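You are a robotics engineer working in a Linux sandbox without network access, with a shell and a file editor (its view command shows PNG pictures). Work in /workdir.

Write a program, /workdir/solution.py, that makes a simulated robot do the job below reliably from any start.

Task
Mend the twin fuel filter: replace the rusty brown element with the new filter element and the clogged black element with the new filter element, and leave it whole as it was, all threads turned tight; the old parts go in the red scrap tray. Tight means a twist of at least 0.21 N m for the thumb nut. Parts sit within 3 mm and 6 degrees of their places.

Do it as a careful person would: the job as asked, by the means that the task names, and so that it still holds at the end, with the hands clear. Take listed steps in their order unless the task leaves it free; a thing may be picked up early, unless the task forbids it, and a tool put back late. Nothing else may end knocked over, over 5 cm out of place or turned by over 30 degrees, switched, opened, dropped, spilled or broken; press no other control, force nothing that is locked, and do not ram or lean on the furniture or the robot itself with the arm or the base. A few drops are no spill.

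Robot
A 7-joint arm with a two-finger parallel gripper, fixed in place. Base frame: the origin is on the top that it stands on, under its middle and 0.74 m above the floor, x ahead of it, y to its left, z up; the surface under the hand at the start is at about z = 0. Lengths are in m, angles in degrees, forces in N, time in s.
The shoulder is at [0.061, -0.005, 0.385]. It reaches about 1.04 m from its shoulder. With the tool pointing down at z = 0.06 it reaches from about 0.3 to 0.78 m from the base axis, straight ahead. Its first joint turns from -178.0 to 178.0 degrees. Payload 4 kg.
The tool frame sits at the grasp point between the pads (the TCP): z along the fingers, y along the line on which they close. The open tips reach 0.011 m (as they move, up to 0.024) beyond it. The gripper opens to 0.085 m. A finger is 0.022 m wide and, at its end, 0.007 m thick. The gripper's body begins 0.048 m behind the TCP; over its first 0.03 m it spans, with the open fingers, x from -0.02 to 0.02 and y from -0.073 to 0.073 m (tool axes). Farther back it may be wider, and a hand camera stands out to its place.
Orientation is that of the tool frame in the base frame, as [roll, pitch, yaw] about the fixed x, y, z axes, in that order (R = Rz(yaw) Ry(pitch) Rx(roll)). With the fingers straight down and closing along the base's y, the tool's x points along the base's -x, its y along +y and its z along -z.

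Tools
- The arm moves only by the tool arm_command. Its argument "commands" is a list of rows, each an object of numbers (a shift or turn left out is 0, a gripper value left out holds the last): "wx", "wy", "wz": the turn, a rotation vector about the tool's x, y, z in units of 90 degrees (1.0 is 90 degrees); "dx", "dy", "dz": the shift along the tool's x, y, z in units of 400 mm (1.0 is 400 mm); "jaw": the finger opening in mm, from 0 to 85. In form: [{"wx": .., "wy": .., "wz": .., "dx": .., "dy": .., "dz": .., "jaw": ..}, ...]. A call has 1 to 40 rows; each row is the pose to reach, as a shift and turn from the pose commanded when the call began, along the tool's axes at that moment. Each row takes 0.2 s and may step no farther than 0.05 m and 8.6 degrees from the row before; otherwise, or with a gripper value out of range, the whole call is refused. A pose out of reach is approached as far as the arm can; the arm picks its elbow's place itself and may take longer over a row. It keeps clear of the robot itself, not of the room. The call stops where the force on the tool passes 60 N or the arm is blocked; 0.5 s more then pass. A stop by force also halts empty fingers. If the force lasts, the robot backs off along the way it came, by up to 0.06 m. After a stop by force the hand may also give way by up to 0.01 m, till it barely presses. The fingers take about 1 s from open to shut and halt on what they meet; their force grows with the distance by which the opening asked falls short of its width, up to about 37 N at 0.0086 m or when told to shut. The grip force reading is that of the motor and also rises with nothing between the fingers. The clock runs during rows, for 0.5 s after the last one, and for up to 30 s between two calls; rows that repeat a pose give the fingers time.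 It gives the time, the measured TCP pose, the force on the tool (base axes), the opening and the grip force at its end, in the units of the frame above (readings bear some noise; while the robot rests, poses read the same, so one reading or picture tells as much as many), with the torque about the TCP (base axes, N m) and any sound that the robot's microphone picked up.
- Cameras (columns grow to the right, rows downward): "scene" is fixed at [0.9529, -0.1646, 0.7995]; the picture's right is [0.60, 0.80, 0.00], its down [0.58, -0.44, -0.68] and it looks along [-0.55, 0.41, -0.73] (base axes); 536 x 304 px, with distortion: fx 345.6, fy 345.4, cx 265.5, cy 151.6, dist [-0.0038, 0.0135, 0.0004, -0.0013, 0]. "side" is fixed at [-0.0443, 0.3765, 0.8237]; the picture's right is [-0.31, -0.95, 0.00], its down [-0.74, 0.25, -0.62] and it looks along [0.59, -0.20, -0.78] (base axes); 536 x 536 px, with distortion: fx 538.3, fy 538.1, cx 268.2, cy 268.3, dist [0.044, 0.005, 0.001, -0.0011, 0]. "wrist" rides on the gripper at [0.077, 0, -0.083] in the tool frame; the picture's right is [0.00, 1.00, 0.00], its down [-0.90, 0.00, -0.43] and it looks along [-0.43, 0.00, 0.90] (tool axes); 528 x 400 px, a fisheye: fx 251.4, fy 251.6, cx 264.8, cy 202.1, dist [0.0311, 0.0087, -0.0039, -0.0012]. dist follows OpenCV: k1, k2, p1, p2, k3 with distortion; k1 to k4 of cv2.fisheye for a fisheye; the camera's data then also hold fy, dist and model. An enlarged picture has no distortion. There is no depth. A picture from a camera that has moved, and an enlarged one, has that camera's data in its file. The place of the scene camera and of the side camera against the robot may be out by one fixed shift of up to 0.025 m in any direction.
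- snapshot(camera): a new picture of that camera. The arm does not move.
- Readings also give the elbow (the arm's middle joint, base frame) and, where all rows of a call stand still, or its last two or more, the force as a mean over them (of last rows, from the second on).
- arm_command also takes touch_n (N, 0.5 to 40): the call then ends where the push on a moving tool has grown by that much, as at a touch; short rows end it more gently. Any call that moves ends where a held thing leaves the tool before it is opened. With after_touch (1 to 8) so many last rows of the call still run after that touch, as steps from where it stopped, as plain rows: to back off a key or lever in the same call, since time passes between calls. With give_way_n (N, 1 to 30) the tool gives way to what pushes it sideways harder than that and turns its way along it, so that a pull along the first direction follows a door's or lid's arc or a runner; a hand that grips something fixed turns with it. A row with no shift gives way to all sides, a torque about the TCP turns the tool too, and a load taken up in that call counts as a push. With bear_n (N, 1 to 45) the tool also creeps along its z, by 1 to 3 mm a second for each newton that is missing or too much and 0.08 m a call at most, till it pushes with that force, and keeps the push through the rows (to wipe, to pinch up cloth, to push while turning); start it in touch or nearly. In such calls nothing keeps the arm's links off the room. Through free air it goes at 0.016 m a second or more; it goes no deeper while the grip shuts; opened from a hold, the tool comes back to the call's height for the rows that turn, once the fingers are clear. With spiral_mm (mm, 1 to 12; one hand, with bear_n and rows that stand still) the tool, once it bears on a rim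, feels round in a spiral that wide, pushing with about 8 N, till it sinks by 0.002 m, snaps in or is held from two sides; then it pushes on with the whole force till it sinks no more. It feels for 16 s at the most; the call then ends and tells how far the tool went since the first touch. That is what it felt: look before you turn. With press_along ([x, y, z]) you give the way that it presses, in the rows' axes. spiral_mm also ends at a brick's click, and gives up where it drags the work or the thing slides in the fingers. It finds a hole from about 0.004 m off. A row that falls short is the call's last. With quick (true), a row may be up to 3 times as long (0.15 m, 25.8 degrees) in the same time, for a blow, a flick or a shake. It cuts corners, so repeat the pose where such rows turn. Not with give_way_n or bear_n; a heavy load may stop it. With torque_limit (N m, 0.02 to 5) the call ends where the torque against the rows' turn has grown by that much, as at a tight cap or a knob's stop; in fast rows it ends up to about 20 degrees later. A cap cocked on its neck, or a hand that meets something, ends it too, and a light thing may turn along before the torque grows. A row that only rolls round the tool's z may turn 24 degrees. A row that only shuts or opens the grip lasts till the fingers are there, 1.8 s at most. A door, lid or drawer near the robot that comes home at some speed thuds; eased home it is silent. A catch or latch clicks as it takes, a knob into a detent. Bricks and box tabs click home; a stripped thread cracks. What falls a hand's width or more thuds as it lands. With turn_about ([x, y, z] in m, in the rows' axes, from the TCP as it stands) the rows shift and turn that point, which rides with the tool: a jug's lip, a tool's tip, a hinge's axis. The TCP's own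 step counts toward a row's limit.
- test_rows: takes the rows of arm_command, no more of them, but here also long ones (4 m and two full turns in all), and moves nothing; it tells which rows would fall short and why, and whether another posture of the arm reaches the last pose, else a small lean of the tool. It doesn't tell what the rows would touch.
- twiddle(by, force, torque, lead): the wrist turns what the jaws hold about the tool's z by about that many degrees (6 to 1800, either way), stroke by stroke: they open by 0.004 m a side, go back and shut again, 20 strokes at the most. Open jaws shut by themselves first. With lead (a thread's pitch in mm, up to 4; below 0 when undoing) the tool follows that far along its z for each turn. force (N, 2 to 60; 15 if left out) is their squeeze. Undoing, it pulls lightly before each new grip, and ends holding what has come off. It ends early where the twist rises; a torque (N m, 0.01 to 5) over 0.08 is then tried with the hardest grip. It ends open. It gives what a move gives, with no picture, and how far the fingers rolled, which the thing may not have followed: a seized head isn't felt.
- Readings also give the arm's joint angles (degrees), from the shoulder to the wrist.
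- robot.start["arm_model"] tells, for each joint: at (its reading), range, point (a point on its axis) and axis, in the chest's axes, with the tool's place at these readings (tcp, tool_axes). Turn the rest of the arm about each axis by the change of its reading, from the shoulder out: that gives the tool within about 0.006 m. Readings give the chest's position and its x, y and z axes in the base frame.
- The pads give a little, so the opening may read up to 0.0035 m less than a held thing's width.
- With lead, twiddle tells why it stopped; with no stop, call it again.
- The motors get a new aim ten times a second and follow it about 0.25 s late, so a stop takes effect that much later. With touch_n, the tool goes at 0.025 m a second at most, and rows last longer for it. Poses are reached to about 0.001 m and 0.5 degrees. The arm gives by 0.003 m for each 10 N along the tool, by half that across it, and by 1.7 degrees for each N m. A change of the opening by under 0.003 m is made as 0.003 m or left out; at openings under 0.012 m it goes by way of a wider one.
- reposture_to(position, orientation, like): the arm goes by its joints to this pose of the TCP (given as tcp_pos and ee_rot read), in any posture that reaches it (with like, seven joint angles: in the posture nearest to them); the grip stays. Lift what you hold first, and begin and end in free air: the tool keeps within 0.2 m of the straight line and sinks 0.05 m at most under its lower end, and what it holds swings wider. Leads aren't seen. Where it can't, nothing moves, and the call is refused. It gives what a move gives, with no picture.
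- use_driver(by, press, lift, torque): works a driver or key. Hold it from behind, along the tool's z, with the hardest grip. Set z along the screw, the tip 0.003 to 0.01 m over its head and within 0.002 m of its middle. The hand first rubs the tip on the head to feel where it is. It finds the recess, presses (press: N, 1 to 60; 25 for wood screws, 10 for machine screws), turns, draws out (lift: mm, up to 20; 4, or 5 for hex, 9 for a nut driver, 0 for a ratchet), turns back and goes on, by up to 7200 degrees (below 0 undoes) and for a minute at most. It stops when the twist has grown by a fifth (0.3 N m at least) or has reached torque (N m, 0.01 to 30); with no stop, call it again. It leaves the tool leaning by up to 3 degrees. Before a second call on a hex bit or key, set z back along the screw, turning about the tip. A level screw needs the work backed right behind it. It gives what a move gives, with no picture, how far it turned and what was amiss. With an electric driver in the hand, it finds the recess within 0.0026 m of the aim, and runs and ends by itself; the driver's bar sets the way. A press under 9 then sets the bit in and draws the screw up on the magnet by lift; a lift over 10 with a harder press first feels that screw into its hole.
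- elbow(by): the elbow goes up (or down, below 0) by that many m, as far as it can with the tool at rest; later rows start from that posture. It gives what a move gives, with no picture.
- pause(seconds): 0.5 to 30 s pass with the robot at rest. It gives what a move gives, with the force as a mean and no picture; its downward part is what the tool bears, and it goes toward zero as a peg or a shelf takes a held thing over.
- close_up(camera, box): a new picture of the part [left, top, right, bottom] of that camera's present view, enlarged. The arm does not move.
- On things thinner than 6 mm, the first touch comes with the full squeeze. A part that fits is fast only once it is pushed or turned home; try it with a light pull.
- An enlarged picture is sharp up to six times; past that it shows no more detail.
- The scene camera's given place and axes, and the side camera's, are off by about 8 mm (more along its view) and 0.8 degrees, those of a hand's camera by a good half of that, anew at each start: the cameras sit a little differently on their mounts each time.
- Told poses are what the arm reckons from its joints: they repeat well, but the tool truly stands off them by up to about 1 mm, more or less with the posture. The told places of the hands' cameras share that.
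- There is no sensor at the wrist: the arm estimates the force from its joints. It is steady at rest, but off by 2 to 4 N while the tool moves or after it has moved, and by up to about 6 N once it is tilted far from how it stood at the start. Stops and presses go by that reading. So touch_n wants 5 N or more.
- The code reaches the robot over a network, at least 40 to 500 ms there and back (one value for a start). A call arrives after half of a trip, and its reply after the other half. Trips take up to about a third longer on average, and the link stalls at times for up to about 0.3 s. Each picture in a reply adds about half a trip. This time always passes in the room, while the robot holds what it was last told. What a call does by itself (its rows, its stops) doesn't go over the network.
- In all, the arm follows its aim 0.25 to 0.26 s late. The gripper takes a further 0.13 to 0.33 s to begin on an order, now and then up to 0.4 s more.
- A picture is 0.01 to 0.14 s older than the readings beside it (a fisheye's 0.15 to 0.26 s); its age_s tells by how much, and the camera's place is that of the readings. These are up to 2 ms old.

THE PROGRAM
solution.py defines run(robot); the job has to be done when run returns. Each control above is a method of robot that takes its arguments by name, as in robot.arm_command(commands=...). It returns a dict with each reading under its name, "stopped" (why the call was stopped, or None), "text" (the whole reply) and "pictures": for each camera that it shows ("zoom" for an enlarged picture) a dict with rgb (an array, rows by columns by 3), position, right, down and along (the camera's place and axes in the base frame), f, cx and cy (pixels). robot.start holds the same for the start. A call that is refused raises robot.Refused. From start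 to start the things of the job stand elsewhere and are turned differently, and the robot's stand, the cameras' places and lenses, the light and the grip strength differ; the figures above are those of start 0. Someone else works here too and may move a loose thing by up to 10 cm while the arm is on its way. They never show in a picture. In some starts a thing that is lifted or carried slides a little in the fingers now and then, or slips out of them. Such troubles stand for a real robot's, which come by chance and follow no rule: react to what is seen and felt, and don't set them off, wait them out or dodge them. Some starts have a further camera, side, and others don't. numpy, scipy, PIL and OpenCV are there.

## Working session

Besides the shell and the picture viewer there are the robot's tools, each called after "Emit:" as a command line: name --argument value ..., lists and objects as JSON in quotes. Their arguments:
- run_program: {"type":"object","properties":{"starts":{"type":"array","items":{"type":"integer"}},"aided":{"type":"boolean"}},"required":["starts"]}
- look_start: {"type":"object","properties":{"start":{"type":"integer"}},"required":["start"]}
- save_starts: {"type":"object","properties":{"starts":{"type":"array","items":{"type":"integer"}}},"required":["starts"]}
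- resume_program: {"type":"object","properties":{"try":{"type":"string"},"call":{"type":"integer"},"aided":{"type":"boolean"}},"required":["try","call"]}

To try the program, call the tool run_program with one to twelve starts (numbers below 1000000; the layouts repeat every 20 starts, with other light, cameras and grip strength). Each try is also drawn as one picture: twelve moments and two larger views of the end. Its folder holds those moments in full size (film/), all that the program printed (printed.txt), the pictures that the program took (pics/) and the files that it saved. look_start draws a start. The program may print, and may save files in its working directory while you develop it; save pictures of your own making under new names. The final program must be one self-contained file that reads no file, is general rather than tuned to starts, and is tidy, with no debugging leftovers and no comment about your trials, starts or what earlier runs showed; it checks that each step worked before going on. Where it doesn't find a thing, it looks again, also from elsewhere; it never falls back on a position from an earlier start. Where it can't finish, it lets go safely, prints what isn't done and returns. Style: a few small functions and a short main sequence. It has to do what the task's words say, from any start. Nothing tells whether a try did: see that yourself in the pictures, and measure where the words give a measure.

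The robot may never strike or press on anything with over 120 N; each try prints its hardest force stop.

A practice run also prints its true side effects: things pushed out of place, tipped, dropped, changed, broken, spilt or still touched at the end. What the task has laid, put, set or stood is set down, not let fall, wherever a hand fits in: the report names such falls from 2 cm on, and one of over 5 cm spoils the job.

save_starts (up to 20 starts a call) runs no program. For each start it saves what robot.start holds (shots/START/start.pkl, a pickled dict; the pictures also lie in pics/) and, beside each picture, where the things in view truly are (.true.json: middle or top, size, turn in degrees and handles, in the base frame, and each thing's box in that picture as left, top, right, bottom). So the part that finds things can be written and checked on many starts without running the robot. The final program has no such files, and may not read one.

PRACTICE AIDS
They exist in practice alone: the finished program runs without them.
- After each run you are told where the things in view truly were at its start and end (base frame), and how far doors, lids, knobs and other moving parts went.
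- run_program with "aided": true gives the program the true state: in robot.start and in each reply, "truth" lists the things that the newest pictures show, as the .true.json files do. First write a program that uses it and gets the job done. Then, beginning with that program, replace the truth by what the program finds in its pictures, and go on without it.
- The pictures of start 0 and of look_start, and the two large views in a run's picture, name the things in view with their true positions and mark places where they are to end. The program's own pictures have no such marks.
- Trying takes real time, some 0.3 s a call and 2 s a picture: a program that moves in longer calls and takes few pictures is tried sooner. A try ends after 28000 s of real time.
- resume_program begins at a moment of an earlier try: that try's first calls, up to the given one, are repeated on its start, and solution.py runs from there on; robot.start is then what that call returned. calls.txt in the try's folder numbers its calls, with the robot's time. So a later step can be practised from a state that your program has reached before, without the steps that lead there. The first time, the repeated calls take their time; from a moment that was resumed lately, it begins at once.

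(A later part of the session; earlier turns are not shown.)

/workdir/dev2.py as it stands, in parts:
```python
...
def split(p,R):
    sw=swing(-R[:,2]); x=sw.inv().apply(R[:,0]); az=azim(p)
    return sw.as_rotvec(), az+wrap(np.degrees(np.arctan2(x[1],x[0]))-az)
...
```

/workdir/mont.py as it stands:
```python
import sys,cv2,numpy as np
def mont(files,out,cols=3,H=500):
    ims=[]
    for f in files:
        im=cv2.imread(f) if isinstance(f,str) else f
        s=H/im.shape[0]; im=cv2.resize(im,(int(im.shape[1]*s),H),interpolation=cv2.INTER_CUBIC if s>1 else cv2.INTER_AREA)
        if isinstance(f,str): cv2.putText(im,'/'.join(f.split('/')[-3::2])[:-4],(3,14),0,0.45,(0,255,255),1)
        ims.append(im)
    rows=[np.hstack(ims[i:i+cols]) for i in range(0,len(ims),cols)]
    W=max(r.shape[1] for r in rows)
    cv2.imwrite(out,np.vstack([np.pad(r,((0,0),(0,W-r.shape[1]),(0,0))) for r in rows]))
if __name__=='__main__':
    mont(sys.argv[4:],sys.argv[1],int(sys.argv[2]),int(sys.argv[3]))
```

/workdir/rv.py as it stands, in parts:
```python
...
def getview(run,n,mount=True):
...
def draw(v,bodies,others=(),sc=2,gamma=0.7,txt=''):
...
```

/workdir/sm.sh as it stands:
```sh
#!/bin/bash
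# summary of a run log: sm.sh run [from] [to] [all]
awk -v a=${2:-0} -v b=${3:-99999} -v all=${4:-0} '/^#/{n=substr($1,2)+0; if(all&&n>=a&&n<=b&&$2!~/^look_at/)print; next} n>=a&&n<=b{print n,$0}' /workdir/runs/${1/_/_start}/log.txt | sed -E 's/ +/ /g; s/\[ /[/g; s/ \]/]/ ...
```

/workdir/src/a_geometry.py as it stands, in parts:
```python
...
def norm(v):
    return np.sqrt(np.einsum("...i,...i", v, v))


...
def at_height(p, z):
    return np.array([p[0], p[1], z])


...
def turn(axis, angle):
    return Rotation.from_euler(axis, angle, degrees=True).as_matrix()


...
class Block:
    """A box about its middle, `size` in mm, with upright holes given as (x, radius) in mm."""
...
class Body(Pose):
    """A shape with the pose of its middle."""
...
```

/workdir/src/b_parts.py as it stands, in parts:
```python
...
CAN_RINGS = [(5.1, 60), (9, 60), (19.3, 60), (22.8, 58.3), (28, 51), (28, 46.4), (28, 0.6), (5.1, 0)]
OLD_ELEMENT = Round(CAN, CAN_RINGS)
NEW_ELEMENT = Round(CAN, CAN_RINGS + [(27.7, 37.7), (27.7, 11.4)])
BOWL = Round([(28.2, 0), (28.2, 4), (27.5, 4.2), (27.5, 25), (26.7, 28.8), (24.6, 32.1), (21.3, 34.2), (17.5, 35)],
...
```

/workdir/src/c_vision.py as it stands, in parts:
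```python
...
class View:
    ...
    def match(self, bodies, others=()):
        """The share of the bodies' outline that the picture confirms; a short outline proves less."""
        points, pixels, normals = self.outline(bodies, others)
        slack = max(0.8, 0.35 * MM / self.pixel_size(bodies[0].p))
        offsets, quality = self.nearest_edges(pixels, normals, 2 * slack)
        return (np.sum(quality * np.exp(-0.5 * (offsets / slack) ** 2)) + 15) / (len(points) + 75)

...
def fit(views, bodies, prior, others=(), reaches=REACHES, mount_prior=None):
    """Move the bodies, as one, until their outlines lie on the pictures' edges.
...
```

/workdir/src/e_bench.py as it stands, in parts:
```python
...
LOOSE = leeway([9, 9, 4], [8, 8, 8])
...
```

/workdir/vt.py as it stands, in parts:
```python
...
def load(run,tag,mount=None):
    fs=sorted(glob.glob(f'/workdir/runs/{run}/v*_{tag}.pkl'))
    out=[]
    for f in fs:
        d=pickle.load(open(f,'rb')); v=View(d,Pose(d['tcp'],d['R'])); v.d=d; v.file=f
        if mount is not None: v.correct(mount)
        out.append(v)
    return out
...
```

```bash
cd /workdir && ./sm.sh 012_16 166 206 1 190; ./sm.sh 012_16 272 286 1 190; ./sm.sh 012_16 294 400 | grep -v cands | head -40 | cut -c1-100
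```

```text
166 locate OLD 0.60 [449.8 -92.4 93.5] t0.0 y-45.0 d[0. -2.2 -0.5] ERR [-2.2 -0.4 -0.5] T t0 y-45.0
#167 go<travel 1 338.9s p[450. -92.8 190.4] r[-179.8,-0.2,-13.1] F[1.4 2.1 -1.3] T0.07 w74.8 q-37,-29
#168 go<touch 2 {'touch_n': 8} 341.9s p[449.7 -91.9 130.8] r[179.6,0.2,-13.5] F[0.1 0.9 0.3] T0.26 w74.8 q-30,-35
169 grasp OLD 0.58 [450. -91.4 93.4] t0.0 y-45.0 d[0.2 1. -0.1] ERR [-2. 0.6 -0.6] T t0 y-45.0
#170 go<touch 1 {'touch_n': 8} 343.4s p[449.4 -92. 130.5] r[179.9,-0.2,-13.5] F[0.3 0.4 0.3] T0.18 w74.8 q-30,-35
#171 grip<grasp 1 345.7s p[450.1 -91.8 131.] r[-179.7,0.0,-13.4] F[1.4 0.9 -0.2] T0.09 w55.2 q-30,-34
#172 go<take 7 347.6s p[449.5 -91.7 254.6] r[-179.7,0.0,-13.4] F[0.2 0.3 -2.6] T0.0 w55.2 q-42,-23
#173 go<travel 11 350.1s p[687.3 -188.4 239.1] r[180.0,-0.1,-13.2] F[0. -0.6 -0.4] T0.14 w14.4 q-35,-10 heard: thud stopped in row 9: the held thing left the tool; the commanded pose is now 
173 !! Slip a part slipped from the fingers
#174 grip<release 1 352.0s p[687.5 -188.3 239.3] r[180.0,-0.1,-13.2] F[-0.1 -1. -0.2] T0.16 w74.4 q-35,-10
#175 go<release 2 353.0s p[687.3 -188. 299.5] r[180.0,-0.2,-13.2] F[0.7 -0.3 -2.7] T0.14 w74.4 q-34,-8
#176 go<travel 4 354.6s p[686.7 -188.1 132.2] r[179.9,0.3,-16.7] F[-0.5 2.7 0.2] T0.16 w74.4 q-32,-15
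177 locate OLD 0.37 [700.3 -198.1 44.1] t16.2 y-44.3 d[13. -10.1 8.1] ERR [-7.7 4.9 -1.9] T t0 y-55.0
177 == search first old element
#178 go<search 4 356.6s p[686.1 -188.3 301.7] r[179.9,0.1,-16.7] F[-0.2 0.4 -1.1] T0.05 w74.4 q-34,-11
#179 grip<search 1 357.6s p[686.3 -188.2 300.6] r[179.9,0.1,-16.7] F[-0.2 -0.4 -0.6] T0.07 w85.2 q-34,-11
#180 go<travel 12 360.5s p[690. -227.5 299.6] r[-179.9,-0.1,-86.6] F[1.4 0.7 0.] T0.16 w85.2 q-21,-73
181 cands 0.75 [705. -201.2 38.] t180.0 y180.0; 0.48 [726.3 -306.2 35.9] t90.0 y-138.4; 0.48 [802.1 -311.8 35.9] t90.0 y141.3; 0.47 [705.3 -190.9 45.7] t20.0 y-90.0;
182 search OLD 0.66 [706.3 -201.5 42.7] t0.0 y-180.0 d[1.3 -0.3 4.7] ERR [-1.7 1.5 -3.3] T t0 y-55.0
#183 go<travel 14 369.9s p[706.2 -201.1 141.8] r[180.0,0.1,-17.3] F[1.1 0.4 -2.8] T0.02 w74.4 q-31,-12
184 locate OLD 0.64 [706.7 -201.8 45.] t0.0 y180.0 d[0.4 -0.3 2.3] ERR [-1.3 1.2 -1.] T t0 y-55.0
184 == scrap second old element
#185 go<travel 6 373.0s p[699.3 -241.3 299.2] r[-179.9,0.1,-20.6] F[3.3 1.5 0.1] T0.15 w74.4 q-30,-6
186 find_flat -> [708.9 -242.9 26.] t0.0 y-44.9ERR [-2.1 1.1 -0.] T t0 y-45.0 
#187 go<travel 8 375.9s p[515.7 -155. 190.6] r[180.0,-0.3,-18.9] F[0.7 0. -2.3] T0.17 w74.4 q-33,-24
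188 locate OLD 0.61 [514.6 -156. 93.1] t0.0 y-45.1 d[-0.3 -0.8 -0.9] ERR [-2.4 1. -0.9] T t0 y-45.0
#189 go<travel 1 377.5s p[514.8 -155.8 190.1] r[-179.9,0.4,-18.9] F[1.7 0.7 -2.3] T0.13 w74.4 q-34,-24
#190 go<touch 2 {'touch_n': 8} 380.4s p[514. -156. 130.9] r[180.0,-0.2,-18.9] F[1.7 1.7 0.] T0.28 w74.4 q-30,-28
191 grasp OLD 0.55 [515.9 -156.5 93.7] t0.0 y-45.2 d[1.3 -0.5 0.6] ERR [-1.1 0.5 -0.3] T t0 y-45.0
#192 go<touch 1 {'touch_n': 8} 381.9s p[516.5 -157.3 130.8] r[180.0,-0.2,-19.0] F[1.8 2.1 -0.9] T0.23 w74.4 q-30,-28
#193 grip<grasp 1 384.0s p[516.8 -157. 131.] r[179.9,0.0,-19.0] F[2.3 2.2 -0.1] T0.16 w56.0 q-30,-28
#194 go<take 7 385.9s p[516.3 -157.3 254.8] r[179.9,0.0,-19.0] F[1.1 0.4 -4.9] T0.06 w56.0 q-37,-21
#195 go<travel 10 389.1s p[738.4 -277.1 155.2] r[179.6,-0.4,-18.5] F[-1.3 2. -2.1] T0.13 w56.0 q-28,3 out of reach,approached as far as the arm can: row 10 (row 10: joint 4 at its end (1 is 
196 H:set_down OLD 0.60 [736.3 -277. 117.5] t0.5 y-44.7 d[-1.3 0.1 -0.4] ERR [-1.7 1. -0.5] T t1 y-45.0
#197 go<set_down 1 391.0s p[739.6 -278.6 145.4] r[180.0,-0.7,-18.5] F[0.3 1.6 -2.3] T0.01 w56.0 q-28,2 out of reach,approached as far as the arm can: row 1 (row 1: joint 4 at its end (1 is a
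#198 go<touch 2 {'touch_n': 6} 393.4s p[742.9 -279.5 107.5] r[180.0,-0.7,-18.5] F[0.4 1.7 -3.8] T0.23 w56.0 q-25,3 out of reach,approached as far as the arm can: row 2 (row 2: joint 4 at its
#199 grip<release 1 394.7s p[743.1 -279.3 108.] r[180.0,-0.7,-19.0] F[0.8 1.5 -2.4] T0.21 w74.0 q-25,2
#200 go<release 2 396.4s p[740.1 -278. 168.] r[179.9,-1.0,-19.0] F[0.7 0.7 -1.5] T-0.03 w74.0 q-24,3
#201 go<travel 1 397.2s p[740. -277.9 167.9] r[179.9,-1.0,-19.0] F[0.8 0.7 -1.6] T-0.04 w74.0 q-24,3 out of reach,approached as far as the arm can: row 1 (row 1: joint 4 at its end (1 is at 
202 locate OLD 0.28 [753.7 -281.2 61.2] t0.7 y-44.7 d[12.6 -1.9 -8.6] ERR [7.7 -0.2 15.2] T t0 y-46.0
202 == search second old element
#203 go<search 4 399.4s p[692.4 -258.6 299.7] r[179.9,-1.0,-19.0] F[2. -0.4 -0.5] T0.24 w74.0 q-26,-3
#204 grip<search 1 400.5s p[692.8 -258.9 300.6] r[179.9,-1.1,-18.5] F[1.5 0.2 -1.1] T0.13 w84.8 q-26,-2
#205 go<travel 13 403.7s p[678.7 -290.4 300.] r[180.0,-0.3,-92.4] F[1.2 0.9 -0.5] T0.11 w84.8 q-15,-71
206 cands 0.78 [743.1 -281.7 38.] t180.0 y180.0; 0.73 [745.3 -275.7 38.] t0.0 y0.0; 0.66 [741.8 -275.5 45.7] t20.0 y-45.0; 0.64 [743.6 -290.2 38.] t180.0 y180.0;
#272 go<touch 2 {'touch_n': 8} 509.4s p[460.3 -325.2 24.2] r[179.9,0.0,-38.8] F[0.3 0.5 1.4] T0.24 w74.4 q-10,-14
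273 grasp BOWL 0.55 [460.5 -324.9 17.6] t0.0 y-59.7 d[0.3 0.2 0.3] ERR [-1.5 1.1 -0.4] T t0 y-60.0
#274 go<touch 1 {'touch_n': 8} 510.7s p[460.2 -325.3 26.2] r[179.9,0.0,-38.9] F[1.1 0.7 0.9] T0.16 w74.4 q-10,-14
#275 grip<grasp 1 512.5s p[460.3 -325.1 26.5] r[179.9,-0.1,-39.2] F[0.9 1. 1.2] T0.16 w56.0 q-10,-14
#276 go<take 4 513.9s p[459.7 -324.8 96.9] r[-180.0,0.0,-39.2] F[1.3 -1. -3.1] T0.03 w56.0 q-12,-12
#277 go<travel 11 516.2s p[475.2 -175.7 274.9] r[179.9,0.0,-27.2] F[2.3 -0.1 -1.7] T0.11 w30.0 q-22,-16 heard: thud stopped in row 8: the held thing left the tool; the commanded pose is now 
277 !! Slip a part slipped from the fingers
#278 grip<release 1 518.0s p[475.2 -175.4 274.5] r[179.9,-0.1,-27.2] F[0.9 0.1 -0.9] T0.21 w74.4 q-22,-16
#279 go<release 2 519.7s p[474.9 -175. 333.4] r[179.9,0.0,-27.3] F[0.1 0.7 -2.2] T0.18 w74.4 q-22,-14
#280 go<travel 20 525.2s p[458.5 -196.8 88.2] r[-179.8,20.1,-127.5] F[1.5 0.7 0.5] T0.22 w74.4 q-11,-62
281 locate BOWL 0.23 [493.8 -173.3 33.8] t90.0 y45.3 d[18.9 1.7 10.3] ERR [41.8 -82.3 -100.2] T t0 y-45.0
281 == search second bowl
#282 go<search 5 528.1s p[459.5 -197.9 299.5] r[-179.9,20.1,-127.5] F[-0.8 0.2 -0.4] T0.02 w74.4 q-5,-77
#283 grip<search 1 529.1s p[459.6 -198. 299.4] r[-179.9,20.1,-127.5] F[-0.8 0.2 -0.5] T0.0 w85.2 q-5,-77
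#284 go<travel 8 532.0s p[472.6 -213.8 301.] r[-179.9,0.2,-93.1] F[2. 1.2 0.3] T0.13 w85.2 q-5,-67
285 cands 0.52 [509.4 -183.6 140.6] t180.0 y180.0; 0.46 [632.8 -219.7 25.5] t180.0 y180.0; 0.44 [462.3 -154.8 149.3] t20.0 y-135.0; 0.44 [500.5 -177.7 149.2] t20.0 y-135.0;
286 search BOWL 0.32 [509.5 -185.2 140.1] t180.0 y0.1 d[0.1 -1.6 -0.4] ERR [57.5 -94.2 6.1] T t0 y-45.0
294 locate BOWL 0.35 [533.8 -152.2 134.9] t174.5 y-0.3 d[7.3 -7. -5.1] ERR [81.8 -61.2 0.9] T t0 y-4
294 == search second bowl
299 search BOWL 0.32 [513.7 -162.8 139.3] t174.4 y-0.1 d[0.4 7.9 -1.3] ERR [61.7 -71.8 5.3] T t0 y-4
300 search BOWL 0.30 [680.8 -214.9 99.8] t14.2 y44.6 d[5.4 -0.4 -1.3] ERR [228.8 -123.9 -34.2] T t0 
301 search BOWL 0.28 [521.4 -201.3 84.9] t180.0 y-179.9 d[-1. -1.2 17.4] ERR [69.4 -110.3 -49.1] T t
304 search BOWL 0.37 [696.8 -185. 86.2] t10.6 y-179.7 d[7.9 -15.4 -6.4] ERR [244.8 -94. -47.8] T t0 
305 search BOWL 0.32 [537.4 -137.4 151.6] t20.0 y45.0 d[-3.3 -4.1 11.1] ERR [85.4 -46.4 17.6] T t0 y
306 search BOWL 0.34 [521. -150.3 144.1] t20.0 y45.1 d[0.6 -7.8 -5.1] ERR [69. -59.3 10.1] T t0 y-45
309 search BOWL 0.60 [347.5 -402.6 19.9] t176.2 y-179.7 d[1. -0.8 -14.1] ERR [-1.5 1.4 0.9] T t175 y
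311 locate BOWL 0.61 [350. -402.7 20.8] t176.2 y0.2 d[2.5 -0.1 0.9] ERR [1. 1.3 1.8] T t175 y-178.0
311 == turn_over second bowl
314 grasp BOWL 0.59 [348.1 -402. 18.7] t176.2 y-179.9 d[-1.9 0.7 -2.1] ERR [-0.9 2. -0.3] T t175 y-1
317 !! Slip a part slipped from the fingers
321 locate BOWL 0.61 [350.6 -400.4 21.8] t170.5 y0.5 d[7. 0.1 -1.7] ERR [0.6 1.6 0.8] T t170 y-177.0
321 == turn_over second bowl
324 grasp BOWL 0.64 [349.3 -400.6 21.] t170.5 y0.4 d[-1.3 -0.3 -0.9] ERR [-0.7 1.4 -0.] T t170 y-177
329 H:set_down BOWL 0.56 [552. -417.6 62.5] t178.2 y14.5 d[-1.2 0.2 -1.] ERR [-1. 1.4 -0.5] T t179 y
335 locate BOWL 0.58 [553.5 -417.3 17.9] t180.0 y-165.5 d[1.1 -0.7 1.6] ERR [-0.5 0.7 -0.1] T t180 y
335 == turn_over second bowl
338 grasp BOWL 0.63 [553.4 -417. 18.7] t180.0 y-165.5 d[-0.1 0.3 0.8] ERR [-0.6 1. 0.7] T t180 y-163
338 !! Slip the second bowl is not between the fingers
342 locate BOWL 0.62 [552.7 -417.1 18.7] t180.0 y14.4 d[-8.1 5.3 -4.8] ERR [-1.3 0.9 0.7] T t180 y-1
342 == turn_over second bowl
345 grasp BOWL 0.63 [553.8 -416.5 18.6] t180.0 y14.4 d[1.1 0.6 -0.1] ERR [-0.2 1.5 0.6] T t180 y-163
345 !! Slip the second bowl is not between the fingers
349 locate BOWL 0.64 [553.3 -417. 19.3] t180.0 y-165.5 d[-3.2 1.8 -4.2] ERR [-0.7 1. 1.3] T t180 y-1
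349 == turn_over second bowl
352 grasp BOWL 0.63 [553.9 -416.4 18.7] t180.0 y-165.5 d[0.6 0.6 -0.6] ERR [-0.1 1.6 0.7] T t180 y-1
352 !! Slip the second bowl is not between the fingers
356 locate BOWL 0.63 [552.9 -417.2 18.8] t180.0 y14.4 d[-2.2 0.5 -4.7] ERR [-1.1 0.8 0.8] T t180 y-1
356 == turn_over second bowl
359 grasp BOWL 0.62 [553.9 -416.8 19.2] t180.0 y-165.6 d[1. 0.4 0.5] ERR [-0.1 1.2 1.2] T t180 y-163
359 !! Slip the second bowl is not between the fingers
363 locate BOWL 0.63 [553.1 -417.2 19.] t180.0 y-165.6 d[-2.4 -0.5 -4.5] ERR [-0.9 0.8 1.] T t180 y-
363 == turn_over second bowl
366 grasp BOWL 0.63 [553.4 -417. 18.8] t180.0 y14.3 d[0.3 0.2 -0.2] ERR [-0.6 1. 0.8] T t180 y-163.0
366 !! Slip the second bowl is not between the fingers
370 locate BOWL 0.60 [554.5 -418.6 19.7] t180.0 y14.3 d[-2.6 -1. -3.8] ERR [0.5 -0.6 1.7] T t180 y-1
370 == turn_over second bowl
373 grasp BOWL 0.64 [553.7 -417.3 19.2] t180.0 y14.3 d[-0.8 1.3 -0.5] ERR [-0.3 0.7 1.2] T t180 y-16
```

View /workdir/runs/012_start16/film.png

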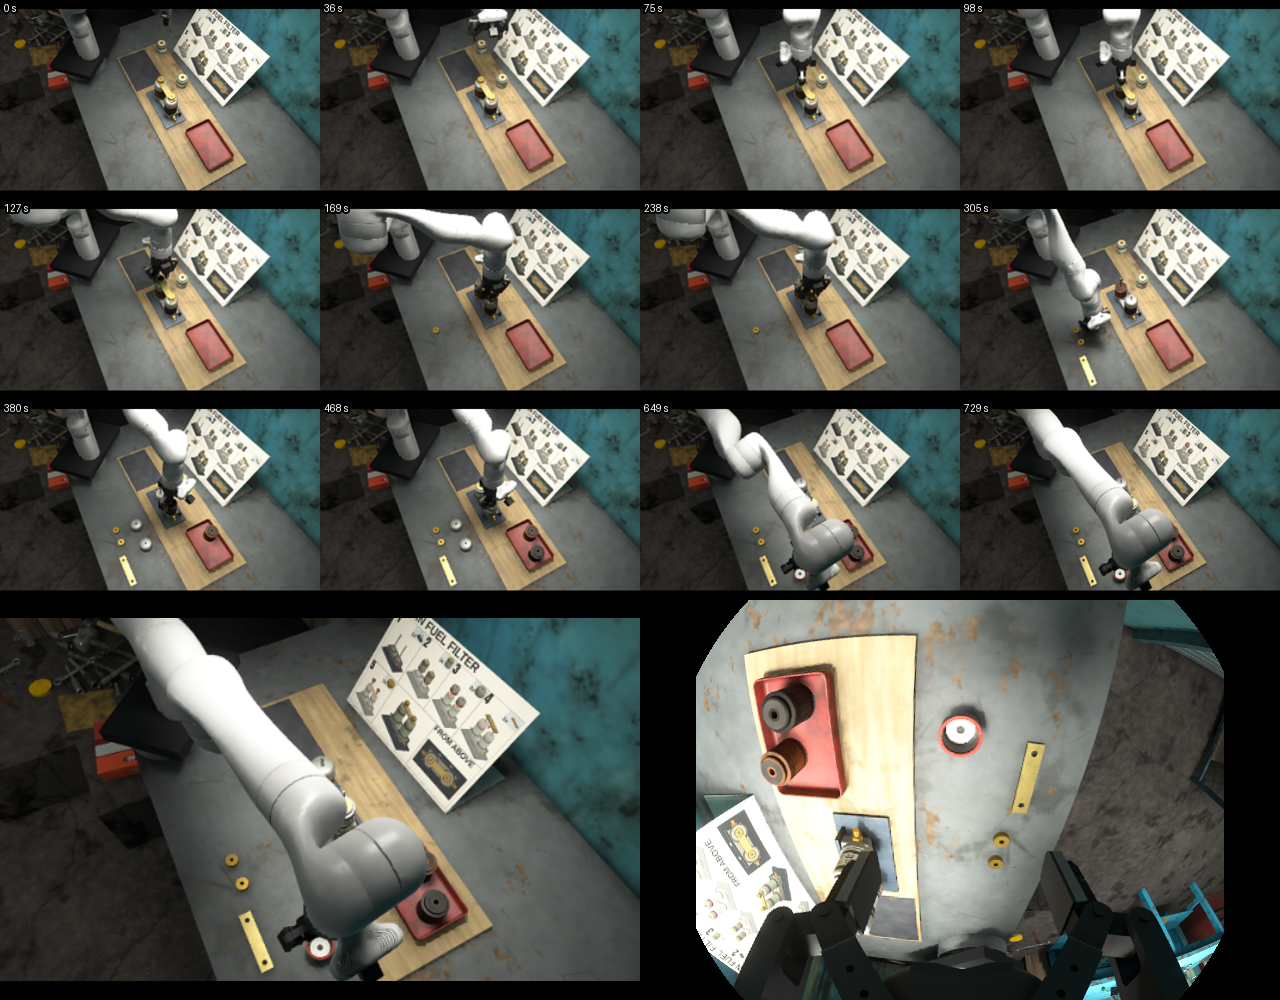

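```bash
cd /workdir && ./sm.sh 012_16 334 346 1 230; python rv.py my/a1.png 3 400 012_16:335,338,177,202 012_8:21,26
```

```text
#334 go<travel 1 627.5s p[552.3 -416.1 85.4] r[-179.9,-0.1,-40.2] F[1. 1.1 0.7] T0.05 w74.0 q-9,-5
335 locate BOWL 0.58 [553.5 -417.3 17.9] t180.0 y-165.5 d[1.1 -0.7 1.6] ERR [-0.5 0.7 -0.1] T t180 y-163.0
335 == turn_over second bowl
#336 go<travel 15 630.5s p[562.7 -424. 275.2] r[-179.9,9.1,-40.2] F[-0.6 1.2 1.3] T0.13 w74.0 q-8,-1 out of reach,approached as far as the arm can: row 7 (row 7: joint 4 at its end (1 is at the shoulder); short by 0.004 m and 3.0 
#337 go<touch 6 {'touch_n': 8} 635.2s p[560.3 -423.1 242.6] r[-179.9,11.6,-40.4] F[1.8 1.4 0.8] T0.33 w74.0 q-21,-0 out of reach,approached as far as the arm can: row 1 (row 1: joint 4 at its end (1 is at the shoulder); short by 0
338 grasp BOWL 0.63 [553.4 -417. 18.7] t180.0 y-165.5 d[-0.1 0.3 0.8] ERR [-0.6 1. 0.7] T t180 y-163.0
338 !! Slip the second bowl is not between the fingers
#339 grip<release 1 636.4s p[560.3 -423. 242.5] r[-179.9,11.6,-40.4] F[1.8 1.3 0.8] T0.32 w74.0 q-21,-0
#340 go<release 2 637.2s p[560.8 -422.4 246.3] r[179.9,11.4,-40.3] F[0.9 1.4 0.2] T0.22 w74.0 q-20,-0 out of reach,approached as far as the arm can: row 1 (row 1: joint 4 at its end (1 is at the shoulder); short by 0.027 m and 0.0
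#341 go<travel 7 641.1s p[558.6 -420.7 264.] r[180.0,11.1,-40.4] F[0.6 0.8 -2.9] T0.12 w74.0 q-26,-1 out of reach,approached as far as the arm can: row 1 (row 1: joint 4 at its end (1 is at the shoulder); short by 0.01 m and 0.0 d
342 locate BOWL 0.62 [552.7 -417.1 18.7] t180.0 y14.4 d[-8.1 5.3 -4.8] ERR [-1.3 0.9 0.7] T t180 y-163.0
342 == turn_over second bowl
#343 go<travel 9 642.3s p[558.3 -420.7 268.4] r[179.9,10.9,-40.4] F[-0.1 0.5 -2.3] T0.07 w74.0 q-26,-1 out of reach,approached as far as the arm can: row 1 (row 1: joint 4 at its end (1 is at the shoulder); short by 0.007 m and 0.
#344 go<touch 6 {'touch_n': 8} 648.6s p[557.1 -418.9 236.6] r[179.5,12.9,-40.2] F[0.8 1.8 0.4] T0.31 w74.0 q-16,-0 out of reach,approached as far as the arm can: row 1 (row 1: joint 4,6 at its end (1 is at the shoulder); short by 
345 grasp BOWL 0.63 [553.8 -416.5 18.6] t180.0 y14.4 d[1.1 0.6 -0.1] ERR [-0.2 1.5 0.6] T t180 y-163.0
345 !! Slip the second bowl is not between the fingers
#346 grip<release 1 649.8s p[556.9 -419.3 237.1] r[179.7,12.9,-40.2] F[1.2 1.5 -0.1] T0.26 w74.0 q-16,-0
```

View /workdir/my/a1.png

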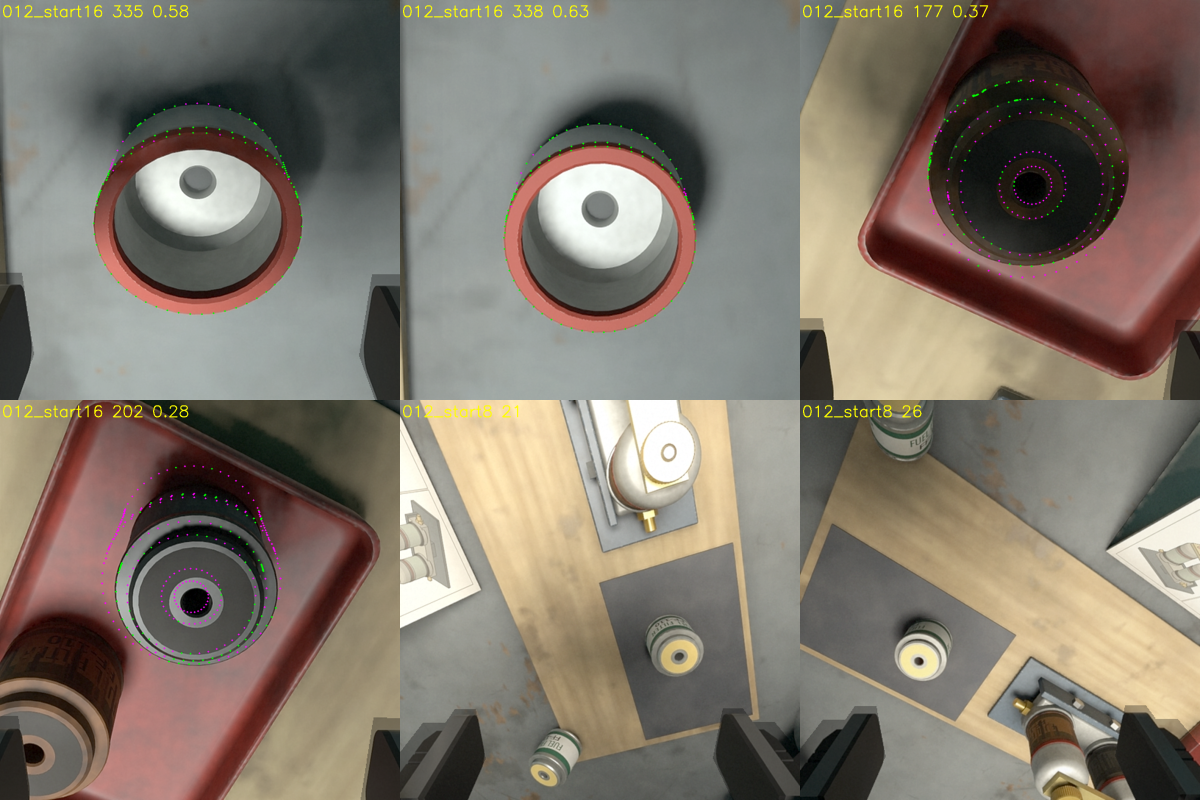

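```bash
cd /workdir && cat > st.py <<'E'
import sys,glob,re,numpy as np,collections
np.set_printoptions(precision=2,suppress=True,linewidth=200)
D=collections.defaultdict(list)
for a in sys.argv[1:]:
  for f in glob.glob(f'/workdir/runs/{a}_start*/log.txt'):
    rows=[]
    for l in open(f):
        m=re.match(r'\s+REC (\S+) (\S+) ([\d.]+) .*? tilt ([\d.]+) .*ERR \[([^\]]*)\] T tilt (\d+)',l)
        if m: rows.append((m.group(1),m.group(2),float(m.group(3)),np.array(m.group(5).split(),float),float(m.group(4))-float(m.group(6))))
        m=re.match(r'\s+(follow_filter) ([\d.]+) .*ERR \[([^\]]*)\]',l)
        if m: rows.append(('follow','',float(m.group(2)),np.array(m.group(3).split(),float)+[0,0,80],0))
    off=np.median([r[3] for r in rows if np.linalg.norm(r[3])<6],axis=0)*[1,1,0]
    for who,nm,mt,e,dt in rows:
        ok=np.linalg.norm(e)<7 and abs(dt)<15
        D[(nm[:4],who.replace('inspect<','').split('<')[0] if ok else 'FALSE')].append(np.r_[mt,e-off,dt])
for k in sorted(D):
    a=np.array(D[k]); h=np.hypot(a[:,1],a[:,2])
    print(k,len(a),'match',np.percentile(a[:,0],[0,10,50,90,100]),*(() if k[1]=='FALSE' else ('xy',np.percentile(h,[50,100]),'z',np.percentile(a[:,3],[0,50,100]),'tilt',np.percentile(abs(a[:,4]),[50,90,100]))))
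E
python st.py 012; grep -h "calibrate ->" runs/012*/log.txt | cut -c1-150; for s in 0 4 10 12; do ./sm.sh 012_$s | grep "felt_twist\|tighten" | awk '{if($2=="==")printf "| "; else printf "%.2f ",$4}'; echo; done; grep -c "crack" runs/012*/log.txt
```

```text
('', 'follow') 78 match [0.42 0.45 0.51 0.64 0.73] xy [0.5  1.13] z [0. 0. 0.] tilt [0. 0. 0.]
('BAR', 'FALSE') 2 match [0.16 0.16 0.17 0.18 0.18]
('BAR', 'grasp') 13 match [0.42 0.43 0.46 0.59 0.59] xy [0.41 1.55] z [-2.7 -0.7  0.6] tilt [0.   3.52 4.2 ]
('BAR', 'locate') 24 match [0.45 0.49 0.53 0.64 0.67] xy [0.56 1.66] z [-3.2 -0.9  0.5] tilt [0.  2.3 4. ]
('BAR', 'look_in_hand') 13 match [0.46 0.47 0.51 0.59 0.59] xy [0.63 1.05] z [-1.4 -0.4 -0.1] tilt [0.2  2.42 2.9 ]
('BAR', 'search') 1 match [0.65 0.65 0.65 0.65 0.65] xy [1.53 1.53] z [-0.3 -0.3 -0.3] tilt [0. 0. 0.]
('BOWL', 'FALSE') 13 match [0.23 0.24 0.32 0.37 0.4 ]
('BOWL', 'grasp') 32 match [0.45 0.48 0.55 0.63 0.64] xy [0.44 1.39] z [-1.3 -0.3  1.2] tilt [0.   0.45 4.8 ]
('BOWL', 'locate') 53 match [0.48 0.5  0.53 0.61 0.64] xy [0.54 2.34] z [-1.2 -0.5  1.8] tilt [0.  0.2 4.2]
('BOWL', 'look_in_hand') 22 match [0.49 0.5  0.52 0.54 0.56] xy [0.58 1.28] z [-0.8   0.05  0.9 ] tilt [0.25 0.78 0.8 ]
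('BOWL', 'search') 1 match [0.6 0.6 0.6 0.6 0.6] xy [0.54 0.54] z [0.9 0.9 0.9] tilt [1.2 1.2 1.2]
('NEW_', 'FALSE') 20 match [0.18 0.2  0.3  0.4  0.43]
('NEW_', 'grasp') 11 match [0.63 0.63 0.65 0.67 0.69] xy [0.71 2.02] z [-0.8 -0.3  0.6] tilt [0.  0.  0.2]
('NEW_', 'locate') 25 match [0.62 0.63 0.66 0.69 0.71] xy [0.72 2.9 ] z [-1.7 -0.8  0.8] tilt [0.  0.1 0.2]
('NEW_', 'look_in_hand') 11 match [0.62 0.62 0.64 0.65 0.66] xy [0.43 0.94] z [-1.  -0.7  0.2] tilt [0.3 0.4 0.7]
('NEW_', 'search') 14 match [0.66 0.68 0.69 0.74 0.75] xy [1.42 2.4 ] z [-4.2 -2.1 -0.6] tilt [0.  0.  0.2]
('NUT', 'grasp') 28 match [0.46 0.48 0.52 0.55 0.56] xy [0.47 1.19] z [-1.    0.05  1.1 ] tilt [0.  0.  0.2]
('NUT', 'locate') 48 match [0.49 0.51 0.55 0.57 0.59] xy [0.52 1.56] z [-1.6  -0.15  1.1 ] tilt [0.  0.1 0.3]
('NUT', 'look_in_hand') 20 match [0.44 0.46 0.48 0.48 0.5 ] xy [0.44 0.61] z [-1.   -0.25  0.8 ] tilt [0.4 0.9 0.9]
('OLD_', 'FALSE') 2 match [0.28 0.29 0.33 0.36 0.37]
('OLD_', 'grasp') 12 match [0.5  0.5  0.54 0.58 0.59] xy [0.44 0.76] z [-1.   -0.55  0.3 ] tilt [0. 0. 0.]
('OLD_', 'locate') 32 match [0.56 0.57 0.61 0.66 0.71] xy [0.6  1.58] z [-3.3 -0.7  1.6] tilt [0. 0. 0.]
('OLD_', 'look_in_hand') 11 match [0.51 0.52 0.55 0.6  0.62] xy [0.51 0.8 ] z [-1.1 -0.5  0.4] tilt [0.3 0.5 0.7]
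('OLD_', 'search') 2 match [0.64 0.64 0.65 0.66 0.66] xy [0.86 1.  ] z [-3.3 -3.2 -3.1] tilt [0. 0. 0.]
    calibrate -> True [ 1.  -2.  -1.4] [-0.3  0.  -0.1] [479.8 205.4  15. ] tilt 0.0 yaw -0.0 ERR [ -0.2   0.4 -80. ] T tilt 0 yaw 0.0
    calibrate -> True [-3.2 -1.  10.3] [ 0.1  0.2 -0.4] [480.4 255.1  15. ] tilt 0.0 yaw 0.0 ERR [  0.4   0.1 -80. ] T tilt 0 yaw 0.0
    calibrate -> True [-3.2  2.3 12.9] [ 0.2  0.2 -0.4] [478.8 255.8  15. ] tilt 0.0 yaw 0.1 ERR [ -1.2   0.8 -80. ] T tilt 0 yaw 0.0
    calibrate -> True [ 5.  -1.  -5.5] [-0.1  0.5 -0.4] [ 482.4 -122.7   15. ] tilt 0.0 yaw -44.9 ERR [ -1.6   1.3 -80. ] T tilt 0 yaw -45.0
    calibrate -> True [-1.7  5.9  1.9] [ 0.1 -0.2 -0.2] [429.7 205.3  15. ] tilt 0.0 yaw -0.2 ERR [ -0.3   0.3 -80. ] T tilt 0 yaw 0.0
    calibrate -> True [-2.7 -1.8  0.4] [-0.4 -0.1 -0.2] [ 484.2 -123.7   15. ] tilt 0.0 yaw -44.9 ERR [  0.2   0.3 -80. ] T tilt 0 yaw -45.0
| -0.07 0.29 -0.10 | -0.06 0.23 -0.11 
| -0.18 0.40 -0.05 | -0.11 0.61 -0.07 
| 0.01 0.49 0.00 | -0.09 0.46 -0.07 
| -0.20 0.08 -0.24 | -0.13 0.32 -0.18 
runs/012_start0/log.txt:0
runs/012_start10/log.txt:0
runs/012_start12/log.txt:0
runs/012_start16/log.txt:0
runs/012_start4/log.txt:0
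runs/012_start8/log.txt:0
```

```bash
cd /workdir && cat > tw.py <<'E'
import sys,glob,re
for f in sorted(glob.glob(f'/workdir/runs/{sys.argv[1]}_start*/log.txt')):
    on=False; out=''
    for l in open(f):
        if l.startswith('== tighten'): on=True; out+='\n'+f.split('/')[-2][9:]+':'
        if l.startswith('== scrap'): on=False
        m=re.match(r'#\d+ (\S+) (\d+).* r\[(.*?)\].* T(\S+) w(\S+)',l)
        if on and m:
            who=m.group(1); T=int(float(m.group(4))*100)
            if who=='roll<tighten': out+=f' R{T}'+('!' if 'stopped' in l else '')
            elif who.startswith('roll<felt'): out+=f' ({T})'
            elif who.startswith('roll<') and 'regrip' not in who: out+=f' {T}' if m.group(2)=='1' else ' |'
            if 'heard' in l: out+=' '+l[l.index('heard'):][:30]
    print(out.replace(') (',' '),end='')
print()
E
python tw.py 012; ./sm.sh 012_0 | grep -A3 "felt_twist" | grep "locate NUT"
```

```text
0: R-6 R11 R11 R-7 R-8 R-2 R-6 | (-10 -4 -13 -2) -4 1 -6 16 2 3 4 8 1 -1 9 54 35 (37 36 30 12 -8 -13 -9 -8)
0: R2 R-7 R-9 R-3 R9 R-24 R1 | (-8 -1 -6 -8) -6 -17 -8 2 -6 -7 -4 -3 4 -2 5 8 28 2 2 37 37 (26 24 18 23 -5 -12 -14 -14)
10: R5 R12 R1 R-8 R-4 R2 R6 | (9 2 -3 -5) 5 2 -8 -11 -6 -6 1 8 3 -4 19 20 44 64 (61 31 50 54 0 2 4 -5)
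10: R5 R12 R15 R-7 R-4 R-9 R-4 | (-7 -15 -5 -7) -5 7 -2 -10 -17 -14 -4 -16 -3 9 -23 17 17 28 52 (53 47 40 45 -3 -14 -8 -2)
12: R-23 R-23 R-23 R-35 R-9 R-19 R-16 | (-13 -6 -28 -33) -32 -24 -17 -35 -35 -23 -13 -23 -18 -27 -21 1 -9 28 -5 -6 3 -10 16 -6 -1 2 (6 11 12 4 -25 -28 -26 -16)
12: R-18 R-17 R-22 R-18 R-22 R-23 R-15 | (-23 -19 -7 -4) -7 -33 -9 1 2 -14 -24 -17 -28 -7 -7 13 13 19 11 -5 -6 28 -20 33 23 14 (35 28 33 30 -19 -20 -17 -16)
4: R-15 R-8 R-1 R-10 R-10 R-9 R-18 | (-23 -20 -20 -8) -6 -4 -8 0 -1 -15 -6 -3 -14 -3 0 28 46 (39 37 43 41 -10 -2 -2 -4)
4: R-9 R-6 R-5 R-2 R-9 R-12 R-5 | (-6 -16 -15 -9) -15 -11 -16 -14 -14 1 -8 1 -22 -2 21 14 43 (62 63 56 61 -10 -5 -4 -9)
458 locate NUT 0.55 [433.5 205.8 166.8] t0.0 y-0.2 d[-0.3 0.3 -0.7] ERR [-0.5 -0.2 -0.2] T t0 y-149.0
550 locate NUT 0.53 [525.2 206.1 167.] t0.0 y-0.1 d[-0.6 -0. -0.5] ERR [0.2 0.1 -0.] T t0 y178.0
```

```bash
cd /workdir && cat > ds.py <<'E'
from rv import *
def dataset(runs,nm,who=None,good=True):
    out=[]
    for a in runs:
      for f in sorted(glob.glob(f'/workdir/runs/{a}_start*/r*.pkl')):
        d=pickle.load(open(f,'rb'))
        if d[0]!=nm or len(d)<7 or (who and who not in d[6]['who']): continue
        v=getview(f.split('/')[-2],int(f[-8:-4])); v.tag=f.split('/')[-2].replace('start','')+':'+str(int(f[-8:-4]))
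        mk=lambda t:Body(t[1],t[2],globals()[t[0]])
        v.args=d[6]; v.guesses=[mk(t) for t in d[6]['guesses']]; v.others=[mk(t) for t in d[6]['others']]
        key={'NUT':'nut','BAR':'bar','BOWL':'bowl','NEW_ELEMENT':'new','OLD_ELEMENT':'element'}[nm]
        ts=[t for t in v.truth if key in t['name']]
        v.t=min(ts,key=lambda t:norm(t['centre']-v.body.p)) if ts else None
        v.ok=bool(v.t) and norm(v.t['centre']-v.body.p)<0.007
        if v.ok or not good: out.append(v)
    return out
E
python - <<'E'
from ds import *
D=dataset(['012'],'BAR')
def ev(L,W,H,r):
    sh=Block((L,W,H),holes=[(-46,r),(46,r)]); M=[];Z=[];T=[]
    for v in D:
        b=Body(at_height(v.body.p,v.t['centre'][2]),turn('z',v.body.yaw),sh)
        if v.t['tilt']>1: continue
        bb=fit([v],[b],LOOSE,v.others,(6,4,3,2,2))[0]; M.append(v.match(bb,v.others)); Z.append((bb[0].p-b.p)[2]*1000); T.append(bb[0].tilt)
    print((L,W,H,r),'%.3f z %.2f %.2f tilt %.2f %.2f'%(np.mean(M),np.mean(Z),np.std(Z),np.mean(T),np.max(T)))
for a in [(124,26,8,4.8),(123.4,26,8,4.8),(124.6,26,8,4.8),(124,25.6,8,4.8),(124,26.4,8,4.8),(124,26,7,4.8),(124,26,6,4.8),(124,26,9,4.8),(124,26,8,4.5),(124,26,8,5.1)]: ev(*a)
bad=[v for v in D if abs(v.body.tilt-v.t['tilt'])>2]
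print([(v.tag,v.args['who'][-6:],round(v.body.tilt,1)) for v in bad])
mont([draw(v,[v.body],v.others,txt=v.tag)[100:800,300:750] for v in bad[:5]],'my/a1.png',5,450)
E
```

```text
(124, 26, 8, 4.8) 0.544 z -1.54 0.94 tilt 1.10 3.40
(123.4, 26, 8, 4.8) 0.549 z -1.35 1.04 tilt 1.31 3.48
(124.6, 26, 8, 4.8) 0.530 z -1.67 0.81 tilt 0.88 3.81
(124, 25.6, 8, 4.8) 0.537 z -0.37 0.81 tilt 0.72 3.56
(124, 26.4, 8, 4.8) 0.533 z -2.61 1.20 tilt 1.95 3.96
(124, 26, 7, 4.8) 0.545 z -1.04 0.97 tilt 1.17 3.61
(124, 26, 6, 4.8) 0.546 z -0.56 0.96 tilt 1.23 3.18
(124, 26, 9, 4.8) 0.543 z -2.00 0.97 tilt 1.06 3.69
(124, 26, 8, 4.5) 0.513 z -1.48 1.07 tilt 0.99 3.44
(124, 26, 8, 5.1) 0.529 z -1.64 0.78 tilt 1.18 3.01
[('012_0:351', 'locate', np.float64(2.0)), ('012_0:354', '<grasp', np.float64(2.0)), ('012_12:119', '<grasp', np.float64(3.9)), ('012_12:124', 't_down', np.float64(1.1)), ('012_4:120', 'locate', np.float64(2.8)), ('012_4:134', 'locate', np.float64(2.3)), ('012_4:284', 'locate', np.float64(2.3)), ('012_8:127', 'locate', np.float64(4.0)), ('012_8:130', '<grasp', np.float64(4.2)), ('012_8:135', 't_down', np.float64(1.2))]
```

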